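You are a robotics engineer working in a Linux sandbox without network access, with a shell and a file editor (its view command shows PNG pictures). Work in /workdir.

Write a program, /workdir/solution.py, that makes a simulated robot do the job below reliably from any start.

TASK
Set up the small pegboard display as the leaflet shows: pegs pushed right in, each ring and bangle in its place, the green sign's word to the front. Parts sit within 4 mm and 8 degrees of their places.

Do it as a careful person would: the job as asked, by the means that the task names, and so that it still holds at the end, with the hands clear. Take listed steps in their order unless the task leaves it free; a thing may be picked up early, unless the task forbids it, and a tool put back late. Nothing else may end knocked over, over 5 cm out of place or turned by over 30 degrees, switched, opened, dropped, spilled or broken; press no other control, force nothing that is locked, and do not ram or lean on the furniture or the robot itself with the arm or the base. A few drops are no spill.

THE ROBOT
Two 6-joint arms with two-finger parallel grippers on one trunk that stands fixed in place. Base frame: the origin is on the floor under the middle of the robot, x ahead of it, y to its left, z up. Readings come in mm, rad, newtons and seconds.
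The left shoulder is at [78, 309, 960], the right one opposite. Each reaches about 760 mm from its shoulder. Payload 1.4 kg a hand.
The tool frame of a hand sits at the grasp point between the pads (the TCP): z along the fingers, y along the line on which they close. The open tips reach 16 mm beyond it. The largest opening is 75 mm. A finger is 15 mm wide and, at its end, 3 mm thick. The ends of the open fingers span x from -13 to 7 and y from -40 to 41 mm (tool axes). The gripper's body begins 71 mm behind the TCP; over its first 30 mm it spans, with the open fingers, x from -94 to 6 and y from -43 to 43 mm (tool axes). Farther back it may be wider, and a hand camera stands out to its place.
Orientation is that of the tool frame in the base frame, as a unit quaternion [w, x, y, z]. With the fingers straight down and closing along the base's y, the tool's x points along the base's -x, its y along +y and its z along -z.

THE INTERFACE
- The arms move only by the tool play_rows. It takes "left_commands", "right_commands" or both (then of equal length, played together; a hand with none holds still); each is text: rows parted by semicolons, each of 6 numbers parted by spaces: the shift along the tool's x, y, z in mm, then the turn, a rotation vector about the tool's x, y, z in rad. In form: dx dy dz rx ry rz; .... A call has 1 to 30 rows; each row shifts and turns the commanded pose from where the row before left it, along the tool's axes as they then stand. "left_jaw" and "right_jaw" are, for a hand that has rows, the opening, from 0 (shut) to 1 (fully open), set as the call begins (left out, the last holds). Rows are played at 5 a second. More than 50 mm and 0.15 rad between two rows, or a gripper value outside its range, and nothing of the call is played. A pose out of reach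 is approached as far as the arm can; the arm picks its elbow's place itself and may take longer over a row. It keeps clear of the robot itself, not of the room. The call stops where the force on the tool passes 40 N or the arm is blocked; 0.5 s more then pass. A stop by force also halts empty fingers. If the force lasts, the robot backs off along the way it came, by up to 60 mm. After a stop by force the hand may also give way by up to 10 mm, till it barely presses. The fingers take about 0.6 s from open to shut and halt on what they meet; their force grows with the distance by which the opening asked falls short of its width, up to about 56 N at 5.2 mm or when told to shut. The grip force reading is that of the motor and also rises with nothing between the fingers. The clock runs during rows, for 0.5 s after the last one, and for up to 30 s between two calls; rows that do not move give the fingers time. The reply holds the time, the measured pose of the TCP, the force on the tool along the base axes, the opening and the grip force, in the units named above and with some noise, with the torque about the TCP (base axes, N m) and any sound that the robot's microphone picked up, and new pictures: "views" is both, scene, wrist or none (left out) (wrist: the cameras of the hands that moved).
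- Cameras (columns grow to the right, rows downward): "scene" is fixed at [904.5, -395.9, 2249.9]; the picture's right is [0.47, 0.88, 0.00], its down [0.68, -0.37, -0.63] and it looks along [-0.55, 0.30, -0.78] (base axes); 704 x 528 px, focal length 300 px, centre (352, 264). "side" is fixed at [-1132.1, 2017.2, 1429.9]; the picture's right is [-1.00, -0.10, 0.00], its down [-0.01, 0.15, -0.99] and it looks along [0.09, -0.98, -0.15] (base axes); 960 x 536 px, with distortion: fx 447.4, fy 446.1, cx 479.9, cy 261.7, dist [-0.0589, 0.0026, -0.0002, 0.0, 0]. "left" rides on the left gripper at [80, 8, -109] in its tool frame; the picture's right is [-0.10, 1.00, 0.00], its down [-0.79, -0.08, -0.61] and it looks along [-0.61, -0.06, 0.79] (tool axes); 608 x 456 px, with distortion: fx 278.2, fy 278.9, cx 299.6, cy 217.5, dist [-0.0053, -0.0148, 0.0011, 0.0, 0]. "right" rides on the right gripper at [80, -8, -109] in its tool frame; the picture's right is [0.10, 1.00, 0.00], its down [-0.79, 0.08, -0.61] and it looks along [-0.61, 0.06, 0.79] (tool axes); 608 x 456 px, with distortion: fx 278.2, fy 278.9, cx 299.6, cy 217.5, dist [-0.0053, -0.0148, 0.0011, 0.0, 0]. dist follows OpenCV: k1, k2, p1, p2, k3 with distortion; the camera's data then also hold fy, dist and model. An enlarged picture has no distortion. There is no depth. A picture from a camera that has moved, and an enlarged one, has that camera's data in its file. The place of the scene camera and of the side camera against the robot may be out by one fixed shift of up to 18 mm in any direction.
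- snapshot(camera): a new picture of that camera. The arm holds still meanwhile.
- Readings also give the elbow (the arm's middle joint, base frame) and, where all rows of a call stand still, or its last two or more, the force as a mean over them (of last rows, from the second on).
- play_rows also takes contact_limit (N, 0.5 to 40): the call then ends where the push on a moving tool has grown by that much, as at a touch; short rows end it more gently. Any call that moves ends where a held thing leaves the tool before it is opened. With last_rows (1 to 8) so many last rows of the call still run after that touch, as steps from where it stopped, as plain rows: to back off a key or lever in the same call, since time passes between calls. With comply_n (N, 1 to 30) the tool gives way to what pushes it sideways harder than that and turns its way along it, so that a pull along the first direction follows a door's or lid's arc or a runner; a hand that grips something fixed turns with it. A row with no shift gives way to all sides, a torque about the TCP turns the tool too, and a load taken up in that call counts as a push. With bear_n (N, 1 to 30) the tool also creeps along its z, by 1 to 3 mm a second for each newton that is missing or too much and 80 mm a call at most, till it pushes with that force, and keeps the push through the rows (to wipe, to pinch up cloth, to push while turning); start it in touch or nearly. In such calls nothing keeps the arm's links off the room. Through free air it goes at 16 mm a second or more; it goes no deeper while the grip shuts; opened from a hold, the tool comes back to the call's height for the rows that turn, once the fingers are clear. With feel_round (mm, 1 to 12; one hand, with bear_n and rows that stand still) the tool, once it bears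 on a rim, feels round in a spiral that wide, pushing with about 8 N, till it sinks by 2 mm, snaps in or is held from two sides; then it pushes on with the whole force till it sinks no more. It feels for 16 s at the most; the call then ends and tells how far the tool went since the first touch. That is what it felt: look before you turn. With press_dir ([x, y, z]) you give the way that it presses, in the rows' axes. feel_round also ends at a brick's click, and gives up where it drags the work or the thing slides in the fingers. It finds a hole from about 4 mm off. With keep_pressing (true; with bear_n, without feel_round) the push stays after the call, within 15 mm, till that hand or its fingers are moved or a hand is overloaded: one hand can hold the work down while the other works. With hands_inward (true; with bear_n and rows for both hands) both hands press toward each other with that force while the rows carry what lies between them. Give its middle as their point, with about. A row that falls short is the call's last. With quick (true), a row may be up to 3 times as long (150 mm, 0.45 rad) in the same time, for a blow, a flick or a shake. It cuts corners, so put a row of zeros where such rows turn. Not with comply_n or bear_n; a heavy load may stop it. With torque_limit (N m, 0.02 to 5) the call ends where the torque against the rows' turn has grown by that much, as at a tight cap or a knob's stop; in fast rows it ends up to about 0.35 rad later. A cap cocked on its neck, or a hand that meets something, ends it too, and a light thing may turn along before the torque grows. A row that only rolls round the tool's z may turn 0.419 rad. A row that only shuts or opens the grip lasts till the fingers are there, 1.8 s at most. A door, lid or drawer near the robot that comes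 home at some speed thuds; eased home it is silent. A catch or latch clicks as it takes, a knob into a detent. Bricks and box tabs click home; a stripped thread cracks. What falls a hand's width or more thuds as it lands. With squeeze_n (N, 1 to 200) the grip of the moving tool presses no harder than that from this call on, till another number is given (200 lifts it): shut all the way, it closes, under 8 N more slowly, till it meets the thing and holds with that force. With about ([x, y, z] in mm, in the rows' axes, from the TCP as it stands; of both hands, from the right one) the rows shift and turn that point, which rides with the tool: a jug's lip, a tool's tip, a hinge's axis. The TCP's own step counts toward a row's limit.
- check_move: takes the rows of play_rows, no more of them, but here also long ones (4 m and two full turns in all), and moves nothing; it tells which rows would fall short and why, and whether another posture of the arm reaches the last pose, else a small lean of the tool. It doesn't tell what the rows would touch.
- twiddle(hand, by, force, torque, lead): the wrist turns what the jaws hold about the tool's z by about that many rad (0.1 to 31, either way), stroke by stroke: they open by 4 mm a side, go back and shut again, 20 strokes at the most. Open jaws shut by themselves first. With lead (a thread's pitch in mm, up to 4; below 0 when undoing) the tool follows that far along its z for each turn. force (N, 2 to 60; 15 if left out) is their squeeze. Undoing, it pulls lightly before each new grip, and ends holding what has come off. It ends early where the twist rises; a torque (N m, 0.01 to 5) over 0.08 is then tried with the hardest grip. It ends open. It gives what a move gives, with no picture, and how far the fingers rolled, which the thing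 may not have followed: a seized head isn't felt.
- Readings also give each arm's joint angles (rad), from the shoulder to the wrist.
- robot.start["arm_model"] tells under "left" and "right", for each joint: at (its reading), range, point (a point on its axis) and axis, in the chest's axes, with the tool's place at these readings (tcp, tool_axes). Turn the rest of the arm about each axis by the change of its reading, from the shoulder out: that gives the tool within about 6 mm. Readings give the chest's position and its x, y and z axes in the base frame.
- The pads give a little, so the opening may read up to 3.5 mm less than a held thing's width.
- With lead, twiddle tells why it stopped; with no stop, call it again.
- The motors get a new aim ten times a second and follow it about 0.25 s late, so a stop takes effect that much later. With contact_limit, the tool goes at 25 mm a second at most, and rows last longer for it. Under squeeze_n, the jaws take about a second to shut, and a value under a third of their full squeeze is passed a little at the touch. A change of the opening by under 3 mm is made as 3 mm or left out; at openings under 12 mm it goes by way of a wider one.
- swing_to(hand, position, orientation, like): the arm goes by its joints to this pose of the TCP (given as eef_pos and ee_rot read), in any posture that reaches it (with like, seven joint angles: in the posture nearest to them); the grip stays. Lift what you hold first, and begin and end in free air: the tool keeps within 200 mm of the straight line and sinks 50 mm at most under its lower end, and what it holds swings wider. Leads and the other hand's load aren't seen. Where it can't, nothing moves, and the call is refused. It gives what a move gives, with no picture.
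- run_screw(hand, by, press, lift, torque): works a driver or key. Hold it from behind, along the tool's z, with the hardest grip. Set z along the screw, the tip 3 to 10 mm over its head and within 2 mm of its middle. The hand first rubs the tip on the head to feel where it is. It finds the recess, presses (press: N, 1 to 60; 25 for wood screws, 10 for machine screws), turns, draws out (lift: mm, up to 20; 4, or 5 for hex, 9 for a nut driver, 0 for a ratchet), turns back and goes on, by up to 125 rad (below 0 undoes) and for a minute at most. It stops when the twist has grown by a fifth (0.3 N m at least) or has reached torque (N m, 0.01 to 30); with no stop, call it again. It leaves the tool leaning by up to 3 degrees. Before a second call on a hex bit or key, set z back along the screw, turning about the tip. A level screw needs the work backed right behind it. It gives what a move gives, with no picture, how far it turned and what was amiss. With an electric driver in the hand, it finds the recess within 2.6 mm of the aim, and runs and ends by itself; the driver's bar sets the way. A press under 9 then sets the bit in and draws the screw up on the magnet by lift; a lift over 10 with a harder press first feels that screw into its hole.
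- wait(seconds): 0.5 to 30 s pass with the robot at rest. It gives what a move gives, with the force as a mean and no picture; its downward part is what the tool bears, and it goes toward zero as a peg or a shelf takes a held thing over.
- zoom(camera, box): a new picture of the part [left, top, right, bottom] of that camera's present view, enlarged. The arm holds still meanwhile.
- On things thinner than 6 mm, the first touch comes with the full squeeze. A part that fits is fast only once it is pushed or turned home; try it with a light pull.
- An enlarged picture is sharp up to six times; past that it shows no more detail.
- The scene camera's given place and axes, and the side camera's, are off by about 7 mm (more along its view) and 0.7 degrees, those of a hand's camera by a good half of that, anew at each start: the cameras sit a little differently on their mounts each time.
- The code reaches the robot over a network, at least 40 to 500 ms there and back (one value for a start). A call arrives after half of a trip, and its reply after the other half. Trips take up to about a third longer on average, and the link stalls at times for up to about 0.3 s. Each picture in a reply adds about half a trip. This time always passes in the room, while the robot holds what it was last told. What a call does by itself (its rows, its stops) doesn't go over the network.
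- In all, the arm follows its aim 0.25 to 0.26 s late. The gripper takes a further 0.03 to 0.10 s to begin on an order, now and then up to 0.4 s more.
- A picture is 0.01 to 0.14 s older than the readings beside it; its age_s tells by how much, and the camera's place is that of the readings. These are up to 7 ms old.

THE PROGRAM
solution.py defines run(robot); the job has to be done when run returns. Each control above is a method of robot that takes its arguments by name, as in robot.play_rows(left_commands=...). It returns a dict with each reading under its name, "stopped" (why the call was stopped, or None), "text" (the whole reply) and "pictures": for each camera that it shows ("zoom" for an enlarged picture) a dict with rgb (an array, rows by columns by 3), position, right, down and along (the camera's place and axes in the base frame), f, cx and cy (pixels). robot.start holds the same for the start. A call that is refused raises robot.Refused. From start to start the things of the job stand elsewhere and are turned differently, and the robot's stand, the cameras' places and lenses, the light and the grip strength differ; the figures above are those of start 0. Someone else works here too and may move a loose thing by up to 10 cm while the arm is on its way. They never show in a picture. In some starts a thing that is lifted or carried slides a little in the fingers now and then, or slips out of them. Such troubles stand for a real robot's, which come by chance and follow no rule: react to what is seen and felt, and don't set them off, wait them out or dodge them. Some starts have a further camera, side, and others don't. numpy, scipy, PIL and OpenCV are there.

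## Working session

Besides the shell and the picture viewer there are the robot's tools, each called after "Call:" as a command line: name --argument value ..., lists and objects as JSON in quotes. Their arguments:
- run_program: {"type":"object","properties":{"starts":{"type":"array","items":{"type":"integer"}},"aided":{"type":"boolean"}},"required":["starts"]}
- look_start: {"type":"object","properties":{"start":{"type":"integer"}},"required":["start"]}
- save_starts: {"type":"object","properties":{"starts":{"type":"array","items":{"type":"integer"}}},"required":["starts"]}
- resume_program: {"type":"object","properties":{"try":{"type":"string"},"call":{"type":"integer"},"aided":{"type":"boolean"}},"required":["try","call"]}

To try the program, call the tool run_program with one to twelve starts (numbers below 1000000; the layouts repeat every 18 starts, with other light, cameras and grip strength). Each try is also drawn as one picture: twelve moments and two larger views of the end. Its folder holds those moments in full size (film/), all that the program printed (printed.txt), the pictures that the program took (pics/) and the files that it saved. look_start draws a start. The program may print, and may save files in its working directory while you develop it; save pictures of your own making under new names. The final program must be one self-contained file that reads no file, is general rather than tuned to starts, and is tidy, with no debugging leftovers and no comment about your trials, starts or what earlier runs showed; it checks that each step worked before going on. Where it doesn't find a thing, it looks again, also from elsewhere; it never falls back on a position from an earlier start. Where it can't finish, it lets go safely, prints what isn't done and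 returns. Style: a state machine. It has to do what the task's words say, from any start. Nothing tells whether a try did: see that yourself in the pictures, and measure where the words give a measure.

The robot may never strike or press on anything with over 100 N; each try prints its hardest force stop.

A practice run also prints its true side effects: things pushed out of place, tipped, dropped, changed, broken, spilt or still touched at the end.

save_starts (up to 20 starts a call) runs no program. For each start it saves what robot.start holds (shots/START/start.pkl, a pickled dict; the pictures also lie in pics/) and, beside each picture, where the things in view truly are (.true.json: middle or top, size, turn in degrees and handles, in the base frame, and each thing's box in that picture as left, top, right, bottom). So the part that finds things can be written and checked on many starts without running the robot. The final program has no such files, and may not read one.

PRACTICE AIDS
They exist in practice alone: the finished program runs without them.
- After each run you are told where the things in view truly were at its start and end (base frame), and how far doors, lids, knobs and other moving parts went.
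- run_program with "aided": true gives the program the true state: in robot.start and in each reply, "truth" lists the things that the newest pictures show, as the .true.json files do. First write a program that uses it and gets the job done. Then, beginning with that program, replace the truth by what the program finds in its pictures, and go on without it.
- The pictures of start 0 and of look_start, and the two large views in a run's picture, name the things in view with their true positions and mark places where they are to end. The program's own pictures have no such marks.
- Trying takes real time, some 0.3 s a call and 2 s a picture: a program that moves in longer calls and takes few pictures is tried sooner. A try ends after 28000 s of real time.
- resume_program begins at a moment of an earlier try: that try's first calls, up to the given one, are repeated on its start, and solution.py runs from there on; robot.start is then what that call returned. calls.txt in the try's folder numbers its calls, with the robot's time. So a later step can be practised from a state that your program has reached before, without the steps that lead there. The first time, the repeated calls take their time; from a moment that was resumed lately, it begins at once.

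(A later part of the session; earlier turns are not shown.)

```bash
cd /workdir; cat dev/find.py dev/see.py
```

```text
from see import *
#BEGIN


# ---------------------------------------------------------------- finding the parts

FLAT = np.eye(4)
# Shape, colour, and the ways it may lie, the usual one first: turn about y, height, period of the turn about z.
KINDS = {"foot": (FOOT, "foot", [(0, 17.0, 360)]),
         "board": (BOARD, "board", [(0, 125.0, 180)]),
         "shelf": (SHELF, "shelf", [(0, 8.5, 180), (180, 8.5, 180), (90, 25.0, 360)]),
         "sign": (SIGN, "green", [(0, 22.3, 180), (90, 15.8, 360), (180, 22.3, 180)]),
         "peg": (PEG, "peg", [(90, 19.0, 360), (92, 7.8, 360)]),
         "cone": (CONE, "cone", [(0, 24.0, 0), (105, 9.9, 360), (96, 12.4, 360)]),
         "ring": (RING, "gold", [(0, 4.5, 0), (90, 11.4, 180)])}
KINDS.update({colour: (BANGLE, colour, [(0, 8.0, 0)]) for colour in ("orange", "teal", "pink", "purple")})
COUNTS = {"peg": 6, "cone": 2, "ring": 2}
BENCH = (160, 860, -480, 520)
CELL = 2.0


def votes(picture, grid, views, boxes=(), steep=2):
    """Mean, over the views that see them, of a picture's values at the points of a grid."""
    total, weights = 0.0, 0.0
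    for view in views:
        weight = (view.sample(view.open, grid) > 250) * np.abs(unit(grid - view.eye)[..., 2]) ** steep
        if len(boxes):
            weight[weight > 0] *= ~hidden(view.eye, grid[weight > 0], boxes)
        if weight.any():
            total, weights = total + weight * view.sample(picture(view), grid), weights + weight
    return (total / (weights + 0.012 * len(views)) + 0 * grid[..., 0]).astype(np.float32)


def coloured(colour):
    return lambda view: likeness(tint(view.blurred(0.5)) - view.arm.grey, colour).astype(np.float32)


def holed(view):
    """Dark spots on the board's colour."""
    image = view.blurred(1.0)
    closed = cv2.morphologyEx(image, cv2.MORPH_CLOSE, np.ones((17, 17), np.uint8))
    around = cv2.erode(likeness(tint(closed) - view.arm.grey, "board"), np.ones((9, 9), np.uint8))
    return (np.clip((tint(closed) - tint(image))[..., 0] / 0.3, 0, 1) * around).astype(np.float32)


def stencil(shape, T):
    """Weights that score a shape's outline from above: positive on it, negative round it."""
    n = int((np.linalg.norm(shape.half) + 10) / CELL)
    grid = ground(-n * CELL, n * CELL + 1, -n * CELL, n * CELL + 1, CELL, 0)
    body = np.any([shape.inside(apply(inv(T), grid + z * UP)) for z in (-0.7 * shape.half.min(), 0, 3)], 0)
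    away = cv2.distanceTransform(np.uint8(~body), cv2.DIST_L2, 3) * CELL
    rim = (away > 2.5) & (away < 9)
    return (body / body.sum() - rim / rim.sum()).astype(np.float32)


def peaks(scores, poses, grid, count, half):
    """The best poses by a stack of score maps, one map for each orientation."""
    best, which, found = scores.max(0), scores.argmax(0), []
    for _ in range(count):
        at = np.unravel_index(best.argmax(), best.shape)
        found.append((float(best[at]), moved(poses[which[at]], grid[at] * [1, 1, 0])))
        best[Box(found[-1][1], half).distance(grid + found[-1][1][2, 3] * UP) < 12] = -1
    return found


def guesses(kind, way, views, area, count, boxes=()):
    """Rough poses, with their scores, of things of a kind that lie in one of its ways within an area of the bench."""
    shape, colour, ways = KINDS[kind]
    (tilt, height, period), grid = ways[way], ground(*area, CELL, 0)
    poses = [shift(z=TABLE + height) @ turn("z", yaw) @ turn("y", tilt) for yaw in np.arange(-period / 2, period / 2 + 1e-6, 4)]
    if kind == "board":
        maps = [votes(holed, grid + (TABLE + height + z) * UP, views, boxes, 0) for z in {hole[2] for hole in HOLES.values()}]
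        vote = sum(cv2.GaussianBlur(cv2.dilate(m, np.ones((3, 3))), (0, 0), 2) for m in maps) / len(maps)
        steps = [[(T[:3, :3] @ HOLES[0, column])[:2] / CELL for column in range(5)] for T in poses]
        scores = [sum(np.roll(vote, step.round().astype(int), (0, 1)) for step in row) / 5 for row in steps]
    else:
        level = 1.3 * height if way else height + {"foot": 12, "sign": 16, "cone": -18}.get(kind, 1)
        vote = votes(coloured(colour), grid + (TABLE + level) * UP, views, boxes)
        scores = [cv2.filter2D(vote, -1, stencil(shape, pose(T[:3, :3])), borderType=cv2.BORDER_CONSTANT) for T in poses]
    taken = np.any([box.distance(grid + (TABLE + 12) * UP) < 6 + shape.half.min() for box in boxes], 0)
    return peaks(np.array(scores) - taken, poses, grid, count, shape.half)


def resting_play(kind, T, reach, level=True):
    """How freely a thing on the bench may shift and turn in a fit, and the frame for that."""
    lift, lean = (1.0, 0.5) if level else (8.0, 2.0)
    if kind == "board":
        return [reach, reach, max(lift, 2), lean, 5.0, 5.0], T
    return [reach, reach, lift, lean, lean, 5.0], pose(p=T[:3, 3])


def refine(kind, T, views, boxes=(), reach=6.0, level=True):
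    """Fits a thing that lies on the bench, from a rough pose."""
    play, frame = resting_play(kind, T, reach, level)
    return fit(*KINDS[kind][:2], T, views, play, reach, boxes, frame)


def find(kind, views, area=BENCH, count=1, boxes=(), level=True, way=0):
    """Fits of the things of a kind that the views show in an area, the most trustworthy first."""
    shape, fits = KINDS[kind][0], []
    for score, T in guesses(kind, way, views, area, count + 6, boxes):
        if score < 0.2 or len(fits) > count + 1 - sum(f.support > 0.8 for f in fits) // count:
            break
        starts = [T]
        if KINDS[kind][2][way][2] == 360:
            starts.append(moved(turn("z", 180) @ pose(T[:3, :3]), T[:3, 3]))
        if kind in ("sign", "shelf"):
            starts += [S @ shift(y=y) for S in starts for y in (-10, 10)]
        if kind == "board":
            T = T @ shift(x=9 * np.sign(sum(T[:3, 0] @ (T[:3, 3] - v.eye) for v in views)))
            starts = [T @ shift(y=y) @ turn("y", lean) for y in (-45, 0, 45) for lean in (-3, 3)]
        best = max((refine(kind, S, views, boxes, 6.0 if level else 10.0, level) for S in starts), key=lambda f: f.support)
        best.score = score
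        if not level or abs(best.pose[2, 3] - T[2, 3]) < 6:
            fits.append(best)
    fits.sort(key=lambda f: -f.support - f.score)
    return [f for n, f in enumerate(fits)
            if all(np.linalg.norm(f.pose[:3, 3] - g.pose[:3, 3]) > shape.half.min() + 8 for g in fits[:n])]


def reframe(M, views):
    """Moves the whole calibrated frame."""
    for arm in {v.arm for v in views}:
        arm.base = M @ arm.base
    for view in views:
        view.place()


def lettering(T, side, views, boxes):
    """Contrast of the print on one face of the sign; an unseen face gets a value between blank and printed."""
    y, z = np.meshgrid(np.arange(-58.0, 59), np.arange(-9.0, 13))
    face = apply(T, np.stack([0 * y + side * SIGN.half[0], y, z], -1))
    total, weights = 0.027 * 0.005, 0.005
    for view in views:
        back = view.eye - face.mean((0, 1))
        detail = side * (back @ T[:3, 0]) / (back @ back) * view.f[0]
        seen = (view.sample(view.open, face) > 250) & ~hidden(view.eye, face.reshape(-1, 3), boxes).reshape(y.shape)
        if detail > 0.1 and seen.mean() > 0.6:
            light = tint(view.sample(view.rgb, face))[..., 0]
            marks = cv2.GaussianBlur(light - cv2.blur(light, (15, 1)), (0, 0), 1.3)
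            total, weights = total + detail ** 2 * marks[seen].std(), weights + detail ** 2
    return total / weights


def level_by(things):
    """The move of the frame that puts fitted things (kind, pose) at their heights over a level bench."""
    points = np.array([T[:3, 3] for _, T in things])
    middle = points.mean(0)
    rows = np.c_[np.ones(len(points)), points[:, 1] - middle[1], middle[0] - points[:, 0]]
    short = TABLE + np.array([KINDS[kind][2][0][1] for kind, _ in things]) - points[:, 2]
    rise, *tilt = least_squares(lambda x: rows @ x - short, np.zeros(3), loss="cauchy", f_scale=0.7).x
    return pose(rot(np.r_[tilt, 0]), middle + rise * UP) @ pose(p=-middle)


def inventory(views):
    """Levels the calibrated frame and finds the kit: a list of (kind, pose)."""
    feet = find("foot", views, level=False)
    if not feet:
        return []
    F = feet[0].pose
    reframe(shift(*F[:2, 3], TABLE + 17) @ turn("z", yaw_of(F)) @ inv(F), views)
    things, boxes = [], []
    for kind in KINDS:
        for found in find(kind, views, BENCH, COUNTS.get(kind, 1), boxes)[:COUNTS.get(kind, 1)]:
            if found.support > 0.45:
                things.append((kind, found.pose))
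                boxes += [Box(found.pose, KINDS[kind][0].half)] * (kind in ("foot", "board"))

    def refined(level):
        return [(kind, refine(kind, T, views, boxes * (kind not in ("foot", "board")), 3.0, level).pose) for kind, T in things]

    M = level_by([thing for thing in refined(False) if thing[0] != "board"])
    reframe(M, views)
    things, boxes = [(kind, M @ T) for kind, T in things], [Box(M @ box.pose, box.half) for box in boxes]
    return [(kind, faced(T, views, boxes) if kind == "sign" else T) for kind, T in refined(True)]


def faced(T, views, boxes):
    """The pose of the sign, turned so that its word is on the front face."""
    return T @ turn("z", 180) if lettering(T, 1, views, boxes) > lettering(T, -1, views, boxes) else T


def matted(view):
    tints = tint(view.blurred(1.0)) - view.arm.grey
    return np.float32((np.hypot(tints[..., 1], tints[..., 2]) < 0.075) & (tints[..., 0] < 0.22))
from cal import *
#BEGIN


# ---------------------------------------------------------------- shapes of the parts

def circle(centre, u, v, radius, n):
    """Points and tangents of a circle in the plane of the unit vectors u and v."""
    a = (np.arange(n) + 0.5)[:, None] * 2 * np.pi / n
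    return centre + radius * (np.cos(a) * u + np.sin(a) * v), np.cos(a) * v - np.sin(a) * u


class Block:
    """A box about its middle, less some boxes (middle, half size) and bores (middle, axis, radius, half length)."""

    def __init__(self, size, cuts=(), bores=(), spacing=4.0):
        self.half, self.bores = np.array(size) / 2, bores
        self.cuts = [(np.array(c, float), np.array(h, float)) for c, h in cuts]
        points, tangents = [], []
        for middle, half in [(np.zeros(3), self.half)] + self.cuts:
            low, high = np.maximum(middle - half, -self.half), np.minimum(middle + half, self.half)
            for k, (along, u, v) in enumerate(np.roll(np.eye(3), -k, 0) for k in range(3)):
                n = max(3, int((high - low)[k] / spacing))
                line = (low[k] + (high - low)[k] * (np.arange(n) + 0.5) / n)[:, None] * along
                for corner in (a * u + b * v for a in (low, high) for b in (low, high)):
                    around = sum(self.inside(line + corner + 0.2 * (a * u + b * v)) * 1 for a in (-1, 1) for b in (-1, 1))
                    points.append((line + corner)[around % 2 == 1])
                    tangents.append(np.tile(along, (len(points[-1]), 1)))
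        for middle, axis, radius, length in bores:
            along, u, v = np.roll(np.eye(3), -axis, 0)
            for end in (-1, 1):
                if abs(middle[axis] + end * length) >= self.half[axis]:
                    centre = np.array(middle) * (1 - along) + end * along * self.half
                    for found, part in zip((points, tangents), circle(centre, u, v, radius, 12 + int(radius))):
                        found.append(part)
        self.points, self.tangents = np.vstack(points), np.vstack(tangents)

    def inside(self, p):
        solid = np.all(np.abs(p) < self.half, -1)
        for middle, half in self.cuts:
            solid &= np.any(np.abs(p - middle) > half, -1)
        candidates = p[solid]
        kept = np.ones(len(candidates), bool)
        for middle, axis, radius, length in self.bores:
            d = (candidates - middle) ** 2
            kept &= (d[:, axis] > length ** 2) | (d.sum(1) - d[:, axis] > radius ** 2)
        solid[solid] = kept
        return solid

    def edges(self, eye):
        return self.points, self.tangents, np.ones(len(self.points), bool)


class Turned:
    """A body turned about z, from its outline of (radius, z) with z rising; it may have a bore."""

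    def __init__(self, outline, bore=0.0, creases=()):
        self.r, self.z = np.array(outline, float).T
        self.bore, self.half = bore, np.array([self.r.max(), self.r.max(), self.z.max()])
        rims = list(outline) + ([(bore, self.z[0]), (bore, self.z[-1])] if bore else [])
        circles = [circle([0, 0, z], np.eye(3)[0], np.eye(3)[1], r, min(int(4 + 4 * r), 28 + int(r))) for r, z in rims]
        self.points, self.tangents = (np.vstack(part) for part in zip(*circles))
        self.sharp = np.concatenate([[k in creases or k >= len(outline)] * len(c[0]) for k, c in enumerate(circles)])

    def inside(self, p):
        r = np.hypot(p[..., 0], p[..., 1])
        return (r < np.interp(p[..., 2], self.z, self.r, 0, 0)) & (r > self.bore)

    def edges(self, eye):
        z = np.arange(self.z[0] + 0.4, self.z[-1], 1.5)
        r = np.interp(z, self.z, self.r)
        slope = (np.interp(z + 0.05, self.z, self.r) - r) / 0.05
        c = (r - slope * (z - eye[2])) / max(np.hypot(eye[0], eye[1]), 1e-6)
        z, r, slope, c = (np.tile(v[np.abs(c) < 1], 2) for v in (z, r, slope, c))
        a = np.arctan2(eye[1], eye[0]) + np.arccos(c) * np.repeat([-1, 1], len(c) // 2)
        points = np.c_[r * np.cos(a), r * np.sin(a), z]
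        tangents = unit(np.c_[slope * np.cos(a), slope * np.sin(a), np.ones(len(a))])
        return np.vstack([self.points, points]), np.vstack([self.tangents, tangents]), np.r_[self.sharp, z > 1e9]


HOLES = {(row, column): np.array([0.0, 90.0 - 45 * column, 82.5 - 45 * row]) for row in range(4) for column in range(5)}
FOOT = Block((125, 300, 34), [((8.25, 0, 17), (9.4, 130.7, 28))], spacing=5.0)
BOARD = Block((18, 260, 235), bores=[(h, 0, 5.0, 10) for h in HOLES.values()], spacing=4.0)
SHELF = Block((50, 140, 17), [((0, y, -8.5), (30, 7.7, 7)) for y in (-45, 45)],
              [((0, y, 8.5), 2, 15.8, 4) for y in (-36, 36)], 3.0)
SIGN = Block((31.5, 140, 44.6), [((0, 0, -22.3), (9.8, 80, 14))], spacing=3.0)
PEG = Turned([(6.3, -39), (9, -36), (9, -32), (7, -30.2), (7, 21.3), (4.9, 21.5), (4.9, 37.4), (3.6, 38.8)], 0, (0, 1, 2))
CONE = Turned([(12.5, -24), (13.9, -22.6), (13.9, -13.5), (4.35, 22), (1.2, 24)], 0, (0,))
RING = Turned([(10.6, -4.5), (11.4, -2.2), (11.4, 2.2), (10.6, 4.5)], 9.0, (3, 0))
RINGED = Turned([(12.5, -24), (13.9, -22.6), (13.9, -13.5), (8.8, 5.4), (10.6, 5.5), (11.4, 7.8), (11.4, 12.2), (10.6, 14.5),
                 (9, 14.55), (6.35, 14.6), (4.35, 22), (1.2, 24)], 0, (0, 4, 7, 8))
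BANGLE = Turned([(34.45, -8), (36.15, -4.3), (37.25, -1.2), (37.25, 1.2), (36.15, 4.3), (34.45, 8)], 31.65, (0, 5))


# ---------------------------------------------------------------- fitting a shape to pictures

def tint(rgb):
    """Brightness, redness and blueness, as logarithms."""
    r, g, b = np.moveaxis(np.log(np.asarray(rgb, np.float32) + 8), -1, 0)
    return np.stack([(r + g + b) / 3, r - g, b - g], -1)


# Hue and its tolerance in degrees, least and greatest saturation, against the grey of the mat.
COLOURS = {"foot": (-58, 14, 0.36, 0.8), "board": (-60, 22, 0.09, 0.27), "peg": (-51, 9, 0.36, 0.85),
           "pine": (-63, 12, 0.25, 0.7), "shelf": (-39, 12, 0.2, 0.55), "cone": (146, 18, 0.22, 2.0),
           "gold": (-62, 14, 0.15, 0.8), "orange": (-61, 12, 0.55, 3.0), "pink": (22, 16, 0.25, 3.0),
           "purple": (58, 16, 0.3, 3.0), "teal": (-175, 16, 0.3, 3.0), "green": (-148, 18, 0.15, 2.0)}


def likeness(tints, colour):
    """How well tints match a colour, from 0 to 1; None stands for any colour."""
    if colour is None:
        return np.ones(tints.shape[:-1])
    hue, tolerance, least, most = COLOURS[colour]
    off = wrap(np.arctan2(tints[..., 2], tints[..., 1]) - np.radians(hue)) / np.radians(tolerance)
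    saturation = np.maximum(np.hypot(tints[..., 1], tints[..., 2]), 1e-3)
    return 1 / (1 + off ** 4) / (1 + (least / saturation) ** 8) / (1 + (saturation / most) ** 8)


def balance(views):
    """Takes each camera's grey from the mat."""
    grid = ground(220, 700, -350, 250, 6, TABLE)
    for arm in {v.arm for v in views}:
        tints = np.vstack([tint(v.sample(v.rgb, grid))[v.sample(v.open, grid) > 250] for v in views if v.arm is arm])
        bins, counts = np.unique((tints[:, 1:] / 0.04).round(), axis=0, return_counts=True)
        arm.grey = np.median(tints[np.abs(tints[:, 1:] - 0.04 * bins[counts.argmax()]).max(1) < 0.06], 0)


def hidden(eye, points, boxes):
    return np.any([box.hides(eye, points) for box in boxes] + [np.zeros(len(points), bool)], 0)


def outline(shape, T, view, boxes):
    """Visible edge points of a shape: places, pixels, normals in the picture, and whether they bound the shape."""
    eye = apply(inv(T), view.eye)
    points, tangents, sharp = shape.edges(eye)
    world = apply(T, points)
    pixels = view.project(world)
    keep = np.all((pixels > 3) & (pixels < view.size - 4), 1) & ~hidden(view.eye, world, boxes)
    keep[keep] = view.open[tuple(pixels[keep].astype(int).T[::-1])] > 0
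    back = unit(eye - points)
    keep &= np.linalg.norm(np.cross(back, tangents), axis=1) > 0.25
    points, tangents, sharp, back = points[keep], tangents[keep], sharp[keep], back[keep]
    across = unit(np.cross(back, tangents))
    steps = np.geomspace(0.4, 2 * shape.half.max(), 16)[:, None, None]
    front = np.array([shape.inside(points + s * 0.2 * across + steps * back).any(0) for s in (-1, 1)])
    behind = np.array([shape.inside(points + s * 0.2 * across - np.r_[0 * steps[:1], steps] * back).any(0) for s in (-1, 1)])
    body = front | behind
    bound = body[0] != body[1]
    keep = bound | (sharp & ~front.all(0) & body[0])
    across *= np.where(body[1] & bound, -1, 1)[:, None]
    points, across, tangents = points[keep], across[keep], tangents[keep]
    pixels = view.project(apply(T, points))
    along = unit(view.project(apply(T, points + 0.1 * tangents)) - pixels)
    normals = along[:, ::-1] * [1, -1]
    normals *= np.sign((normals * (view.project(apply(T, points + 0.1 * across)) - pixels)).sum(1))[:, None]
    return points, pixels, normals, bound[keep]


def edge_candidates(view, colour, pixels, normals, bound, reach):
    """The edges on each normal within the reach: offsets (px), strengths, and how well they suit the colour."""
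    step = max(0.7, reach / 28)
    s = np.arange(-int(reach / step) - 4, int(reach / step) + 5) * step
    image = view.blurred(step * 0.7)
    lines = 0
    for side in (-1.2 * step, 0, 1.2 * step):
        at = ((pixels + side * normals[:, ::-1] * [1, -1])[:, None] + s[:, None] * normals[:, None]).astype(np.float32)
        lines = lines + cv2.remap(image, at[..., 0], at[..., 1], cv2.INTER_LINEAR, borderMode=cv2.BORDER_REPLICATE) / 3
    change = np.linalg.norm(lines[:, 2:] - lines[:, :-2], axis=-1)
    like = np.maximum(likeness(tint(lines) - view.arm.grey, colour), 0.7 * (colour == "board") * (lines.min(-1) > 215))
    peak, before, after = change[:, 3:-3], change[:, 2:-4], change[:, 4:-2]
    offsets = s[4:-4] + step * 0.5 * (before - after) / np.minimum(before + after - 2 * peak, -1e-6) * (peak >= before) * (peak > after)
    inner, outer = np.maximum(like[:, :-8], like[:, 2:-6]), like[:, 8:]
    if colour == "cone":
        # The glossy cone mirrors the room along its outline and shows its own colour only farther in.
        deep = (0.6 * pixels + 0.4 * pixels.mean(0))[None].astype(np.float32)
        deep = tint(cv2.remap(image, deep[..., 0], deep[..., 1], cv2.INTER_LINEAR)) - view.arm.grey
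        inner = np.maximum(inner, 0.8 * np.percentile(likeness(deep, colour), 75))
    belongs = np.where(bound[:, None], 0.3 * inner + 0.7 * np.clip(inner - outer, 0, 1), 0.6 * np.maximum(inner, outer))
    contrast = peak / (lines[:, 4:-4].mean(-1) + 40)
    return offsets, contrast ** 2 / (contrast ** 2 + 0.07 ** 2) * (peak >= before) * (peak > after), belongs + 0.03


class Fit:
    """A fitted pose, how many points of its outline were in view, and the shares of them that the pictures bear out:
    by an edge of the thing's colour (support), and by any edge at all."""

    def __init__(self, T, seen, support, edges):
        self.pose, self.seen, self.support, self.edges = T, seen, support, edges
        self.merit = 0.4 * support + 0.6 * edges


def fit(shape, colour, start, views, freedom, reach=6.0, boxes=(), frame=None, blind=False):
    """Moves a shape from its starting pose until its edges lie on those of the pictures; a blind fit takes any edge.

    freedom: standard deviations (mm, degrees) of the pose along and about the axes of the frame.
    A seventh unknown lets the whole outline swell or shrink, as bright parts of a picture spill over dark ones."""
    frame = start if frame is None else frame
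    prior = np.diag(1 / np.r_[freedom[:3], np.radians(freedom[3:]), 0.4] ** 2)
    axes, T, total = frame[:3, :3], start, np.zeros(6)
    for search in (reach, reach / 2, min(reach / 4, 1.5), 0.0):
        pivot = apply(T @ inv(start), frame[:3, 3])
        rows, candidates = [], []
        for view in views:
            points, pixels, normals, bound = outline(shape, T, view, boxes)
            if len(points) < 5:
                continue
            world = apply(T, points)
            slope = np.stack([((view.project(world + 0.1 * a) - pixels) * normals).sum(1) / 0.1 for a in np.eye(3)], 1)
            scale = np.median(np.linalg.norm(slope, axis=1))
            grain = max(0.8, 0.14 * scale)
            wide = max(search * scale, 4 * grain)
            offsets, edge, belongs = edge_candidates(view, colour, pixels, normals, bound, wide)
            plain, suited = edge * np.where(bound, 0.33, 0.6)[:, None], edge * belongs
            best = np.argsort(-(plain if blind else suited + 0.01 * edge), 1)[:, :5]
            rows.append(np.c_[slope @ axes, np.cross(world - pivot, slope) @ axes, bound] / grain)
            candidates.append([np.take_along_axis(values, best, 1) for values in (offsets / grain, plain, suited)]
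                              + [np.full((len(points), 1), wide / grain)])
        if not rows:
            return Fit(start, 0, 0.0, 0.0)
        J = np.vstack(rows)
        offsets, plain, suited, wide = (np.vstack(part) for part in zip(*candidates))
        step = np.zeros(7)
        for narrow in np.geomspace(0.5, 0.18, 10):
            sigma = np.maximum(wide * narrow, 0.9)
            weight = (plain if blind else suited) * np.exp(-0.5 * ((offsets - (J @ step)[:, None]) / sigma) ** 2)
            share = weight / (weight.sum(1, keepdims=True) + 0.12)
            w = share.sum(1) / sigma[:, 0] ** 2 / 4
            aim = (share * offsets).sum(1) / (share.sum(1) + 1e-9)
            step = np.linalg.solve(J.T @ (J * w[:, None]) + prior, J.T @ (w * aim) - prior @ np.r_[total, 0])
        total += step[:6]
        T = pose(rot(axes @ step[3:6]), pivot + axes @ step[:3]) @ pose(p=-pivot) @ T
    near = np.abs(offsets - (J @ step)[:, None]) < 2
    return Fit(T, len(J), *(float(np.mean((strength * near).max(1) > 0.2)) for strength in (suited, plain)))


def careful_fit(shape, colour, start, views, freedom, reach, boxes, frame, variants):
    """A fit that, unless it is beyond doubt, is weighed against blind ones and against those from varied poses."""
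    def fitted(T, search, blind=False):
        return fit(shape, colour, T, views, freedom, search, boxes, T @ inv(start) @ frame, blind)

    def worth(f):
        moves = np.linalg.norm(f.pose[:3, 3] - start[:3, 3])
        return f.merit + 0.03 * (f is first) - 0.03 * min(moves / reach, 2) - (f.seen < 0.6 * first.seen)

    first = fitted(start, reach)
    if first.merit > 0.93 or not first.seen:
        return first
    rivals = [first, fitted(start, 2.0, True), fitted(first.pose, 1.0, True), fitted(start, reach, True)]
    best = max(rivals, key=worth)
    if best.merit < 0.93:
        rivals += [fitted(T, 4.0, first.support < 0.6) for T in variants(best)]
    return max(rivals, key=worth)
```

```bash
cd /workdir; cat dev/core.py
```

```text
import cv2
import numpy as np
from scipy.optimize import least_squares
from scipy.spatial.transform import Rotation

TABLE = 740.0
UP = np.array([0.0, 0.0, 1.0])
CORNERS = np.array([(x, y, z) for x in (-1, 1) for y in (-1, 1) for z in (-1, 1)], float)


# ---------------------------------------------------------------- geometry

def pose(R=None, p=None):
    T = np.eye(4)
    if R is not None:
        T[:3, :3] = R
    if p is not None:
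        T[:3, 3] = p
    return T


def shift(x=0.0, y=0.0, z=0.0):
    return pose(p=[x, y, z])


def rot(vector):
    return cv2.Rodrigues(np.asarray(vector, float))[0]


def log(R):
    return Rotation.from_matrix(R).as_rotvec()


def turn(axis, degrees):
    return pose(rot(np.eye(3)["xyz".index(axis)] * np.radians(degrees)))


def inv(T):
    return np.linalg.inv(T)


def apply(T, points):
    return np.asarray(points, float) @ T[:3, :3].T + T[:3, 3]


def moved(T, by):
    """The pose T shifted along the base axes."""
    return pose(p=by) @ T


def unit(v):
    return v / np.maximum(np.linalg.norm(v, axis=-1, keepdims=True), 1e-9)


def wrap(angle):
    return (angle + np.pi) % (2 * np.pi) - np.pi


def yaw_of(T):
    return np.degrees(np.arctan2(T[1, 0], T[0, 0]))


def angle_between(a, b):
    return np.degrees(np.arccos(np.clip(unit(a) @ unit(b), -1, 1)))


def differ(A, B, distance, degrees):
    """Whether two poses are farther apart than a distance or an angle."""
    return np.linalg.norm((A - B)[:3, 3]) > distance or np.linalg.norm(log(A[:3, :3].T @ B[:3, :3])) > np.radians(degrees)


def hand(heading, pitch, roll=0.0):
    """Tool orientation: fingers leaning by pitch from straight down toward the heading."""
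    return turn("z", heading) @ turn("y", 180 - pitch) @ turn("z", roll)


def between(A, B, step=4.0, angle=0.03):
    """Poses on the straight way from A (left out) to B."""
    w, d = log(A[:3, :3].T @ B[:3, :3]), B[:3, 3] - A[:3, 3]
    n = max(1, int(np.ceil(max(np.linalg.norm(d) / step, np.linalg.norm(w) / angle))))
    return [pose(A[:3, :3] @ rot(w * k / n), A[:3, 3] + d * k / n) for k in range(1, n + 1)]


# ---------------------------------------------------------------- kinematics

JOINTS = [0, 1, 3, 4, 5, 6]
LOW = np.array([-2.5, -1.535, 0.30, -1.535, 0.035, -2.059])
HIGH = np.array([2.5, 2.059, 3.054, 1.535, 3.106, 2.059])
SHOULDER, UPPER, FOREARM, CRANK, WRIST, REACH, OFFSET = 20.0, 264.0, 252.2, 0.2402, 74.0, 166.4, 44.0


def chain(base, q):
    """Joint points, joint axes and tool pose for joint angles q (..., 6) of an arm with this base pose."""
    q = np.asarray(q, float)
    c, s = np.cos(q[..., :1]), np.sin(q[..., :1])
    out, side = np.concatenate([c, s, 0 * c], -1), np.concatenate([-s, c, 0 * c], -1)

    def lean(a):
        return out * np.sin(a)[..., None] + UP * np.cos(a)[..., None]

    a = q[..., 1] + q[..., 2] + q[..., 3]
    shoulder = SHOULDER * out
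    elbow = shoulder + UPPER * lean(q[..., 1])
    knuckle = elbow + FOREARM * lean(q[..., 1] + q[..., 2] - CRANK)
    z1, x1 = lean(a), lean(a + np.pi / 2)
    wrist = knuckle + WRIST * z1
    c, s = np.sin(q[..., 4:5]), -np.cos(q[..., 4:5])
    y1, z = side * c + z1 * s, z1 * c - side * s
    c, s = np.cos(q[..., 5:]), np.sin(q[..., 5:])
    x, y = x1 * c + y1 * s, y1 * c - x1 * s
    T = np.zeros(q.shape[:-1] + (4, 4))
    T[..., :3, :] = np.stack([x, y, z, wrist + REACH * z + OFFSET * x], -1)
    T[..., 3, 3] = 1
    points = np.stack([0 * out, shoulder, elbow, knuckle, wrist, wrist], -2)
    return apply(base, points), np.stack([UP + 0 * out, side, side, side, x1, z], -2) @ base[:3, :3].T, base @ T


def forward(base, q):
    return chain(base, q)[2]


def jacobian(base, q, point=None):
    points, axes, T = chain(base, q)
    point = T[:3, 3] if point is None else point
    return np.vstack([np.cross(axes, point - points).T, axes.T])


def inverse(base, T):
    """Joint angles for tool poses T (..., 4, 4); out of reach they break the elbow's limit."""
    T = inv(base) @ T
    x, z = T[..., :3, 0], T[..., :3, 2]
    w = T[..., :3, 3] - REACH * z - OFFSET * x
    q0 = np.arctan2(w[..., 1], w[..., 0])
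    out = np.stack([np.cos(q0), np.sin(q0), 0 * q0], -1)
    side = np.cross(UP, out)
    b = np.arcsin(np.clip(-(z * side).sum(-1), -1, 1))
    a = np.arctan2((z * out).sum(-1), z[..., 2])
    z1 = out * np.sin(a)[..., None] + UP * np.cos(a)[..., None]
    y1 = side * np.cos(b)[..., None] + z1 * np.sin(b)[..., None]
    q5 = np.arctan2((x * y1).sum(-1), (x * np.cross(side, z1)).sum(-1))
    k = w - WRIST * z1
    r, h = (k * out).sum(-1) - SHOULDER, k[..., 2]
    bend = np.arccos(np.clip((r * r + h * h - UPPER ** 2 - FOREARM ** 2) / (2 * UPPER * FOREARM), -1, 1))
    q1 = np.arctan2(r, h) - np.arctan2(FOREARM * np.sin(bend), UPPER + FOREARM * np.cos(bend))
    return np.stack([q0, q1, bend + CRANK, wrap(a - q1 - bend - CRANK), b + np.pi / 2, q5], -1)


def slack(q):
    """Distance in rad from the nearest joint limit; the stretched elbow counts as one."""
    return np.minimum(q - LOW - [0, 0, 0.15, 0, 0.1, 0], HIGH - q - [0, 0, 0, 0, 0.1, 0]).min(-1)


def gravity(base, q):
    """Torque (N m) of the arm's own weight on each joint."""
    points, axes, T = chain(base, q)
    tool = T[..., :3, 3] - 30 * T[..., :3, 0] - 100 * T[..., :3, 2]
    middles = [(points[..., i, :] + points[..., i + 1, :]) / 2 for i in range(1, 5)] + [tool]
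    torque = np.zeros(np.shape(q))
    for last, (mass, middle) in enumerate(zip((1.2, 1.0, 0.45, 0.4, 0.7), middles), 1):
        arm = np.cross(middle[..., None, :] - points, -9.81e-3 * mass * UP)
        torque += (arm * axes).sum(-1) * (np.arange(6) <= last)
    return torque


# ---------------------------------------------------------------- collision model

FIN = np.array([(-3, 12, 4), (2, 12, 4), (-8, 3, 5), (1, 3, 5), (-14, -9, 6), (0, -9, 6), (-22, -22, 7),
                (-2, -22, 7), (-32, -37, 9), (-3, -37, 9), (-50, -53, 11), (-27, -55, 11), (-5, -55, 11),
                (-82, -67, 12), (-62, -65, 12)], float)
PALM = np.array([(x, y, -82, 13) for x in (-82, -58, -32, -7) for y in (-31, 0, 31)]
                + [(-44, 0, -115, 32), (-44, 0, -150, 32), (-44, 0, -180, 32), (-82, 0, -102, 15),
                   (20, 0, -105, 13), (55, 0, -115, 13), (96, 0, -126, 24)], float)


def hand_balls(gap):
    """Spheres (x, y, z, radius) in the tool frame that stand for the gripper and its camera."""
    fins = [np.c_[FIN[:, 0], s * (gap / 2 + FIN[:, 2] * 0.9 - 2), FIN[:, 1:]] for s in (-1, 1)]
    return np.vstack(fins + [PALM])


def arm_balls(base, q, balls):
    """Centres (..., n, 3) and radii of the arm's spheres together with the tool's spheres."""
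    points, axes, T = chain(base, q)
    shoulder, elbow, knuckle, wrist = (points[..., i, :] for i in (1, 2, 3, 4))
    links = ([shoulder + (elbow - shoulder) * t for t in (0.1, 0.4, 0.7, 1.0)]
             + [elbow + (knuckle - elbow) * t for t in (0.25, 0.5, 0.75, 1.0)]
             + [wrist - 62 * axes[..., 4, :], (wrist + knuckle) / 2 - 45 * axes[..., 4, :]])
    tool = np.einsum("...ij,nj->...ni", T[..., :3, :3], balls[:, :3]) + T[..., None, :3, 3]
    return np.concatenate([np.stack(links, -2), tool], -2), np.r_[[45] * 4, [40] * 4, 42, 30, balls[:, 3]]


class Box:
    """A solid box, given by the pose of its middle and its half size."""

    def __init__(self, T, half):
        self.pose, self.half = T, np.array(half, float)
        span = np.abs(T[:3, :3]) @ self.half
        self.low, self.high = T[:3, 3] - span, T[:3, 3] + span

    def beyond(self, local):
        return np.abs(local) - self.half

    def distance(self, points):
        d = self.beyond((points - self.pose[:3, 3]) @ self.pose[:3, :3])
        return np.linalg.norm(np.maximum(d, 0), axis=-1) + np.minimum(d.max(-1), 0)

    def balls(self, radius):
        """Spheres that fill the solid."""
        radius = min(radius, max(self.half))
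        ticks = [np.linspace(-1, 1, int(np.ceil(max(h - radius, 0) * 1.6 / radius)) + 1) * max(h - radius, 0)
                 for h in self.half]
        grid = apply(self.pose, np.stack(np.meshgrid(*ticks), -1).reshape(-1, 3))
        return np.c_[grid, np.full(len(grid), radius)][self.distance(grid) < 0]

    def crossing(self, eye, points):
        """Where the lines from the eye (0) to the points (1) enter and leave the box."""
        start = apply(inv(self.pose), eye)
        way = apply(inv(self.pose), points) - start
        way = np.where(np.abs(way) < 1e-9, 1e-9, way)
        a, b = (-self.half - start) / way, (self.half - start) / way
        return np.maximum(np.minimum(a, b).max(1), 0), np.minimum(np.maximum(a, b).min(1), 0.995)

    def hides(self, eye, points):
        """Which points have the solid between them and the eye."""
        return np.less(*self.crossing(eye, points))


class Can(Box):
    """A cylinder about z, which may have a bore."""
    bore = -np.inf

    def bored(self, radius):
        self.bore = radius
        return self

    def beyond(self, local):
        r = np.hypot(local[..., 0], local[..., 1])
        return np.stack([np.maximum(r - self.half[0], self.bore - r), np.abs(local[..., 2]) - self.half[2]], -1)

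    def hides(self, eye, points):
        hit = super().hides(eye, points)
        if hit.any():
            along = np.linspace(*self.crossing(eye, points[hit]), 24)[..., None]
            hit[hit] = (self.distance(eye + along * (points[hit] - eye)) < 0).any(0)
        return hit


def distances(centres, radii, solids):
    """Least distance of spheres (..., n) from each of the solids (..., k); far ones count as 30 mm away."""
    flat = centres.reshape(-1, len(radii), 3)
    low, high = flat.min(0) - radii[:, None] - 30, flat.max(0) + radii[:, None] + 30
    found = np.full(centres.shape[:-2] + (len(solids),), 30.0)
    for k, solid in enumerate(solids):
        near = np.all((solid.high > low) & (solid.low < high), 1)
        if near.any():
            found[..., k] = (solid.distance(centres[..., near, :]) - radii[near]).min(-1)
    return found


def least_distance(centres, radii, solids):
    return distances(centres, radii, solids).min(-1, initial=30.0)


TRUNK = [Box(shift(0, 0, 830), (162, 520, 28)), Box(shift(-60, 0, 1200), (55, 70, 330)),
         Box(shift(60, 300, 900), (50, 50, 65)), Box(shift(60, -300, 900), (50, 50, 65))]


# ---------------------------------------------------------------- one arm

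class Trouble(Exception):
    """A step could not be done as planned."""


BAND = np.array([3.0, 12.5, 6.0, 11.0, 7.5, 5.5]) / 1000
STIFFNESS = np.array([80.0, 80.0, 80.0, 10.0, 10.0, 10.0])
SWEEP = np.array([1.0, 1.0, 1.0, 0.7, 0.5, 0.3])


class Arm:
    """One arm. Poses given to it and taken from it are true ones: readings plus the calibrated errors."""

    def __init__(self, robot, name):
        self.robot, self.name = robot, name
        self.sign = 1 if name == "left" else -1
        self.base = self.stand = shift(60.0, 300.0 * self.sign, round(robot.start["chest position"][2]))
        self.offset, self.play, self.flex = np.zeros(6), np.zeros(6), np.zeros(6)
        self.bias, self.way = np.zeros(6), np.zeros(6)
        self.other, self.read, self.grey = None, None, np.zeros(3)
        self.load, self.forces, self.routes, self.synchronous = np.zeros((0, 4)), {}, 0, True
        self.update(robot.start)
        self.command = forward(self.stand, self.read)
        picture = robot.start["pictures"][name]
        self.mount = inv(self.command) @ camera_pose(picture)

    def update(self, reply):
        q = np.array(reply[self.name + "_joint angles"])[JOINTS]
        if self.name == "left":
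            q = q * [-1, 1, 1, 1, -1, -1] + [0, 0, 0, 0, np.pi, 0]
        w, x, y, z = reply[self.name + "_ee_rot"]
        T = forward(self.stand, q)
        miss = np.r_[reply[self.name + "_eef_pos"] - T[:3, 3],
                     log(Rotation.from_quat([x, y, z, w]).as_matrix() @ T[:3, :3].T)]
        weight = np.array([10, 10, 10, 1500, 1500, 1500.0])
        rows = np.vstack([jacobian(self.stand, q) * weight[:, None], np.eye(6) * 2500])
        q = q + np.linalg.lstsq(rows, np.r_[miss * weight, np.zeros(6)], rcond=None)[0]
        if self.read is not None:
            self.way = np.clip(self.way + (q - self.read) / 0.003, -1, 1)
        self.read = q
        self.gap = reply[self.name + "_finger_gap"]
        self.force = np.array(reply.get(self.name + "_mean force", reply[self.name + "_force"]))

    def effort(self, q):
        """Joint torques (N m) for the forces that the tool is to exert: (point of the tool, force) by name."""
        points, axes, T = chain(self.base, q)
        torque = np.zeros(np.shape(q))
        for point, force in self.forces.values():
            torque += (np.cross((T[..., :3, :3] @ point + T[..., :3, 3])[..., None, :] - points, force) * axes).sum(-1)
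        return torque / 1000

    def strain(self, q, way, effort=None):
        """The side of its backlash that each joint lies on, and the torque on it."""
        torque = gravity(self.base, q) - (self.effort(q) if effort is None else effort)
        return np.clip(torque / [0.1, 0.1, 0.1, 0.03, 0.03, 0.03] - way, -1, 1), torque

    def error(self, q, way, effort=None):
        side, torque = self.strain(q, way, effort)
        return self.offset + self.play * side + self.flex * torque

    def aim(self, read):
        """The command under which the joints stay at these readings."""
        return read + self.bias + self.effort(read) / STIFFNESS

    @property
    def lag(self):
        """How far the command lies beyond what holds the joints where they are."""
        return inverse(self.stand, self.command) - self.aim(self.read)

    @property
    def q(self):
        return self.read + self.error(self.read, self.way)

    @property
    def pose(self):
        return forward(self.base, self.q)

    def to_read(self, q, way=0.0):
        return q - self.error(q, way)

    def solve(self, T):
        return inverse(self.base, T)

    def room(self, q):
        """How far true joint angles q are from the limits, which hold for the readings."""
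        return slack(self.to_read(q))

    def clearances(self, q, solids, gap=None, load=None):
        """Distances (mm) of the arm and what it holds from the table, the trunk, its own shoulder and each solid."""
        balls = hand_balls(self.gap if gap is None else gap)
        centres, radii = arm_balls(self.base, q, np.vstack([balls, self.load if load is None else load]))
        table, others = (centres[..., 2] - radii).min(-1) - TABLE + 3, distances(centres, radii, solids)
        centres, radii = arm_balls(self.stand, self.to_read(q), balls)
        own = np.linalg.norm(centres[..., 10:, None, :] - centres[..., None, :2, :], axis=-1) - radii[10:, None] - radii[:2]
        robot = [table, least_distance(centres[..., 4:, :], radii[4:] + 14 * (radii[4:] > 35), TRUNK), own.min((-1, -2))]
        return np.concatenate([np.stack(robot, -1), others], -1)

    def clearance(self, q, solids, gap=None, load=None):
        return self.clearances(q, solids, gap, load).min(-1)

    def apart(self, q, gap=None, load=None, other=None):
        """Least distance from the other arm."""
        load = self.load if load is None else load
        mine, r = arm_balls(self.base, q, np.vstack([hand_balls(self.gap if gap is None else gap), load]))
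        o = self.other
        theirs, s = arm_balls(o.base, o.q if other is None else other, np.vstack([hand_balls(o.gap), o.load]))
        square = (mine ** 2).sum(-1)[..., None] + (theirs ** 2).sum(-1) - 2 * mine @ theirs.T
        return (np.sqrt(np.maximum(square, 0)) - r[:, None] - s).min((-1, -2))

    def route(self, goal, solids, margin=18.0, upright=None):
        """A free way through joint space to the goal, as a list of corners."""
        start = self.q

        def free(q):
            return np.c_[self.clearances(q, solids), self.apart(q) - 15]

        ends = np.array([start, goal])
        near = free(ends) - 2
        if upright is not None:
            least_upright = min(0.9, (forward(self.base, ends)[:, 2, :3] @ upright).min() - 0.05)

        def advance(a, b):
            """The farthest free point on the straight way from a to b."""
            line = np.linspace(a, b, int(np.abs(b - a).max() / 0.025) + 2)
            for first in range(1, len(line), 24):
                q = line[first:first + 24]
                need = np.minimum(margin, (near + 60 * np.abs(q[:, None] - ends).max(-1, keepdims=True)).min(1))
                barred = np.any(free(q) < need, 1)
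                if upright is not None:
                    barred |= forward(self.base, q)[:, 2, :3] @ upright < least_upright
                if barred.any():
                    return line[max(first + barred.argmax() - 3, 0)]
            return b

        def grow(tree, aim):
            way = min(tree, key=lambda w: np.linalg.norm((w[-1] - aim) * SWEEP))
            tree.append(way + [advance(way[-1], aim)])
            return tree[-1]

        def shortened(way):
            """Leaves out the corners that are not needed."""
            if len(way) < 3:
                return way
            k = next(k for k in range(len(way) - 1, 0, -1) if k == 1 or advance(way[0], way[k]) is way[k])
            return way[:1] + shortened(way[k:])

        if advance(start, goal) is goal:
            return [goal]
        random = np.random.default_rng(self.routes)
        trees, self.routes = [[[start]], [[goal]]], self.routes + 1
        for spread in np.geomspace(0.15, 1.0, 24):
            vias = start + (goal - start) * random.uniform(0, 1, (60, 1)) + random.normal(0, spread, (60, 6))
            shifted = np.tile(forward(self.base, ends), (30, 1, 1))
            shifted[:, :3, 3] += random.normal((-50, 0, 120), 150, (60, 3)) * (spread + 0.15)
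            vias = random.permutation(np.vstack([vias, self.solve(shifted)]))
            vias = vias[(self.room(vias) > 0.05) & (free(vias).min(1) > margin + 2)]
            for k, via in enumerate(vias[:30]):
                out = grow(trees[k % 2], via)
                back = grow(trees[1 - k % 2], out[-1])
                if back[-1] is out[-1]:
                    way = (out + back[-2::-1])[::1 - 2 * (k % 2)]
                    halves = [q for a, b in zip(way, way[1:]) for q in (a, (a + b) / 2)]
                    return shortened(halves + [goal])[1:]
            margin = max(margin - 0.5, 10.0)
        raise Trouble("no free way for the %s arm" % self.name)

    def rows(self, commands):
        """Text rows that take the commanded pose through the given commanded joint angles."""
        text, self.played = [], [self.command]
        for T in forward(self.stand, np.clip(commands, LOW + 0.004, HIGH - 0.004)):
            step = inv(self.command) @ T
            row = np.r_[step[:3, 3].round(3), log(step[:3, :3]).round(6)]
            self.command = self.command @ pose(rot(row[3:]), row[:3])
            self.played.append(self.command)
            text.append(" ".join("%.6f" % v for v in row))
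        return "; ".join(text)

    def spaced(self, commands, step, start=None):
        """Commanded joint angles, evenly spaced so that no row is longer than the step."""
        path = [inverse(self.stand, self.command) if start is None else start]
        for q in commands:
            path += list(np.linspace(path[-1], q, int(np.abs(q - path[-1]).max() / 0.01) + 2)[1:])
        path = np.array(path)
        T = forward(self.stand, path)
        travel = np.linalg.norm(np.diff(T[:, :3, 3], axis=0), axis=1) / step
        swing = np.linalg.norm(np.diff(T[:, :3, :3], axis=0), axis=(1, 2)) / np.sqrt(2) / 0.12
        length = np.r_[0, np.cumsum(np.maximum(np.maximum(travel, swing), np.abs(np.diff(path, axis=0)).max(1) / 0.15))]
        n = max(1, int(np.ceil(length[-1])))
        ticks = np.arange(1, n + 1, dtype=float)
        if n > 2:
            ticks = np.r_[0.4, ticks[:-1], n - 0.5, n - 0.15, n]
        return np.stack([np.interp(ticks * length[-1] / n, length, path[:, j]) for j in range(6)], -1)

    def primed(self, commands, step):
        """Like spaced, but the first command, which takes up the slack of the joints, gets rows of its own."""
        return np.vstack([self.spaced(commands[:1], 20.0), self.spaced(commands, step, commands[0])])

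    def send(self, commands, **options):
        """Plays commanded joint angles; tells whether all of them ran."""
        if "jaw" in options:
            options[self.name + "_jaw"] = float(np.clip(options.pop("jaw") / 75.0, 0, 1))
        for first in range(0, len(commands), 30):
            options[self.name + "_commands"] = self.rows(commands[first:first + 30])
            try:
                reply = self.robot.play_rows(**options)
            except self.robot.Refused as refusal:
                self.command = self.played[0]
                raise Trouble("the %s arm refuses: %s" % (self.name, refusal))
            if not self.take(reply):
                return False
        return True

    def take(self, reply):
        self.update(reply)
        self.other.update(reply)
        self.reply = reply
        if reply["stopped"] or "reach" in reply["text"]:
            self.command, self.synchronous = forward(self.stand, self.read), False
            return False
        return True

    def synchronise(self):
        """After a stop the robot's commanded pose is known only roughly; this sets it to the one that is noted."""
        x, y, z, w = Rotation.from_matrix(self.command[:3, :3]).as_quat()
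        try:
            reply = self.robot.swing_to(hand=self.name, position=self.command[:3, 3].tolist(), orientation=[w, x, y, z],
                                        like=self.reply[self.name + "_joint angles"])
        except self.robot.Refused:
            return
        self.synchronous = self.take(reply)

    def lead(self, path):
        """Commands for the start and the end of each step of a path: each joint is led in the way that it goes."""
        way, last, commands = self.way.copy(), self.q, []
        for q in path:
            way = np.clip(way + (q - last) / 0.003, -1, 1)
            commands += [self.aim(self.to_read(end, way)) + BAND * way for end in (last, q)]
            last = q
        return commands, way

    def follow(self, path, step=35.0, learn=0.5, **options):
        """Moves through true joint angles; tells whether it got to the end without a stop."""
        dense = [self.q]
        for q in path:
            dense += list(np.linspace(dense[-1], q, int(np.abs(q - dense[-1]).max() / 0.03) + 2)[1:])
        commands, way = self.lead(dense[1:])
        before = self.read
        if not self.send(self.primed(commands, step), **options):
            return False
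        sure = (np.abs(way) == 1) & (np.abs(self.read - before) > 0.01)
        self.bias += np.where(sure, learn * (self.lag - BAND * way), 0)
        self.way = np.where(sure, way, self.way)
        return True

    def line(self, goal, step=20.0, **options):
        """Moves the tool straight to a pose."""
        path = self.solve(np.array(between(self.pose, goal, 8.0, 0.05)))
        if self.room(path).min() < min(-0.02, self.room(self.q) - 0.02):
            raise Trouble("the %s arm does not reach" % self.name)
        return self.follow(path, step, **options)

    def go(self, goal, solids, step=40.0, **options):
        """Moves by a free way to a pose or to true joint angles."""
        goal = self.solve(goal) if np.ndim(goal) == 2 else np.asarray(goal, float)
        if self.room(goal) < -0.02:
            raise Trouble("the %s arm does not reach" % self.name)
        self.escape(solids)
        if not self.follow(self.route(goal, solids, **options), step) or self.short_of(forward(self.base, goal)):
            raise Trouble("the %s arm was held up on its way" % self.name)
        if not self.synchronous and self.clearance(self.q, solids) > 15:
            self.synchronise()

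    def short_of(self, goal):
        return np.linalg.norm(self.pose[:3, 3] - goal[:3, 3]) > 28

    def escape(self, solids):
        """Steps straight away from what the arm is touching or nearly touching."""
        for _ in range(4):
            T = self.pose
            ways = unit(np.array([UP, -T[:3, 2], UP - T[:3, 2], (-1, 0, 0), (-1, 0, 1), (0, 1, 1), (0, -1, 1), (1, 0, 1)]))
            q = self.solve(np.array([[moved(T, d * way) for d in (0, 5, 10, 16)] for way in ways]))
            free = np.minimum(self.clearance(q, solids), 12) - 100 * (self.room(q) < min(0, self.room(self.q)) - 0.01)
            k = int(free.sum(1).argmax())
            if free[k, 0] > 3 or free[k, -1] < free[k, 0] + 2 or not self.line(moved(T, 16 * ways[k]), 8.0):
                return

    def rest(self, rows=0, **options):
        """Takes the lead off all joints, so that friction holds the arm where it is, and waits for some rows."""
        return self.send(list(self.spaced([self.aim(self.read)], 10.0)) + [self.aim(self.read)] * rows, **options)

    def settle(self, goal, point=(0, 0, 0), tolerance=0.7, lever=40.0, weights=None, tries=14):
        """Nudges single joints until a point of the tool is where the goal pose has it."""
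        scale = np.diag([1, 1, 1, lever, lever, lever])
        if weights is not None:
            scale[:3, :3] = weights
        extra, misses = np.full(6, -0.002), []
        for _ in range(tries):
            T = self.pose
            here = apply(T, point)
            miss = scale @ np.r_[apply(goal, point) - here, log(goal[:3, :3] @ T[:3, :3].T)]
            misses.append(np.linalg.norm(miss))
            if misses[-1] < tolerance or (len(misses) > 4 and min(misses[-4:]) > max(0.8 * misses[-5], 2.0)):
                break
            rows = scale @ jacobian(self.base, self.q, here)
            choices = []
            for mask in SUBSETS:
                step = np.zeros(6)
                step[mask] = np.linalg.lstsq(rows[:, mask], miss, rcond=None)[0]
                noise = (0.0012 * np.linalg.norm(rows[:, mask])) ** 2
                choices.append((np.sum((miss - rows @ step) ** 2) + 0.5 * noise + 1e3 * step @ step, step))
            step = min(choices, key=lambda c: c[0])[1]
            way, before = np.sign(step), self.read
            backlash = self.error(before, np.where(way == 0, self.way, way)) - self.error(before, self.way)
            commands = [self.aim(before + part - backlash) + way * (BAND + extra) for part in (0, step)]
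            if not self.send(self.primed(commands, 10.0)):
                return np.inf
            went = (self.read - before) * way
            short = np.abs(step - backlash) - went
            extra += np.where(way != 0, np.clip(np.where(went < 0.0005, 0.002, 0.5 * short), -0.002, 0.003), 0)
            self.bias += np.where((way != 0) & (went > 0.001), 0.25 * (self.lag - BAND * way), 0)
        else:
            T = self.pose
            miss = scale @ np.r_[apply(goal, point) - apply(T, point), log(goal[:3, :3] @ T[:3, :3].T)]
        return np.linalg.norm(miss)

    def grip(self, gap, squeeze=200, rows=5):
        """Sets the fingers while the arm stands still."""
        self.rest(rows, jaw=gap, squeeze_n=squeeze)


SUBSETS = [np.array([bool(n >> j & 1) for j in range(6)]) for n in range(1, 64)]


def camera_pose(picture):
    axes = np.array([picture["right"], picture["down"], picture["along"]]).T
    return pose(Rotation.from_matrix(axes).as_matrix(), picture["position"])
```

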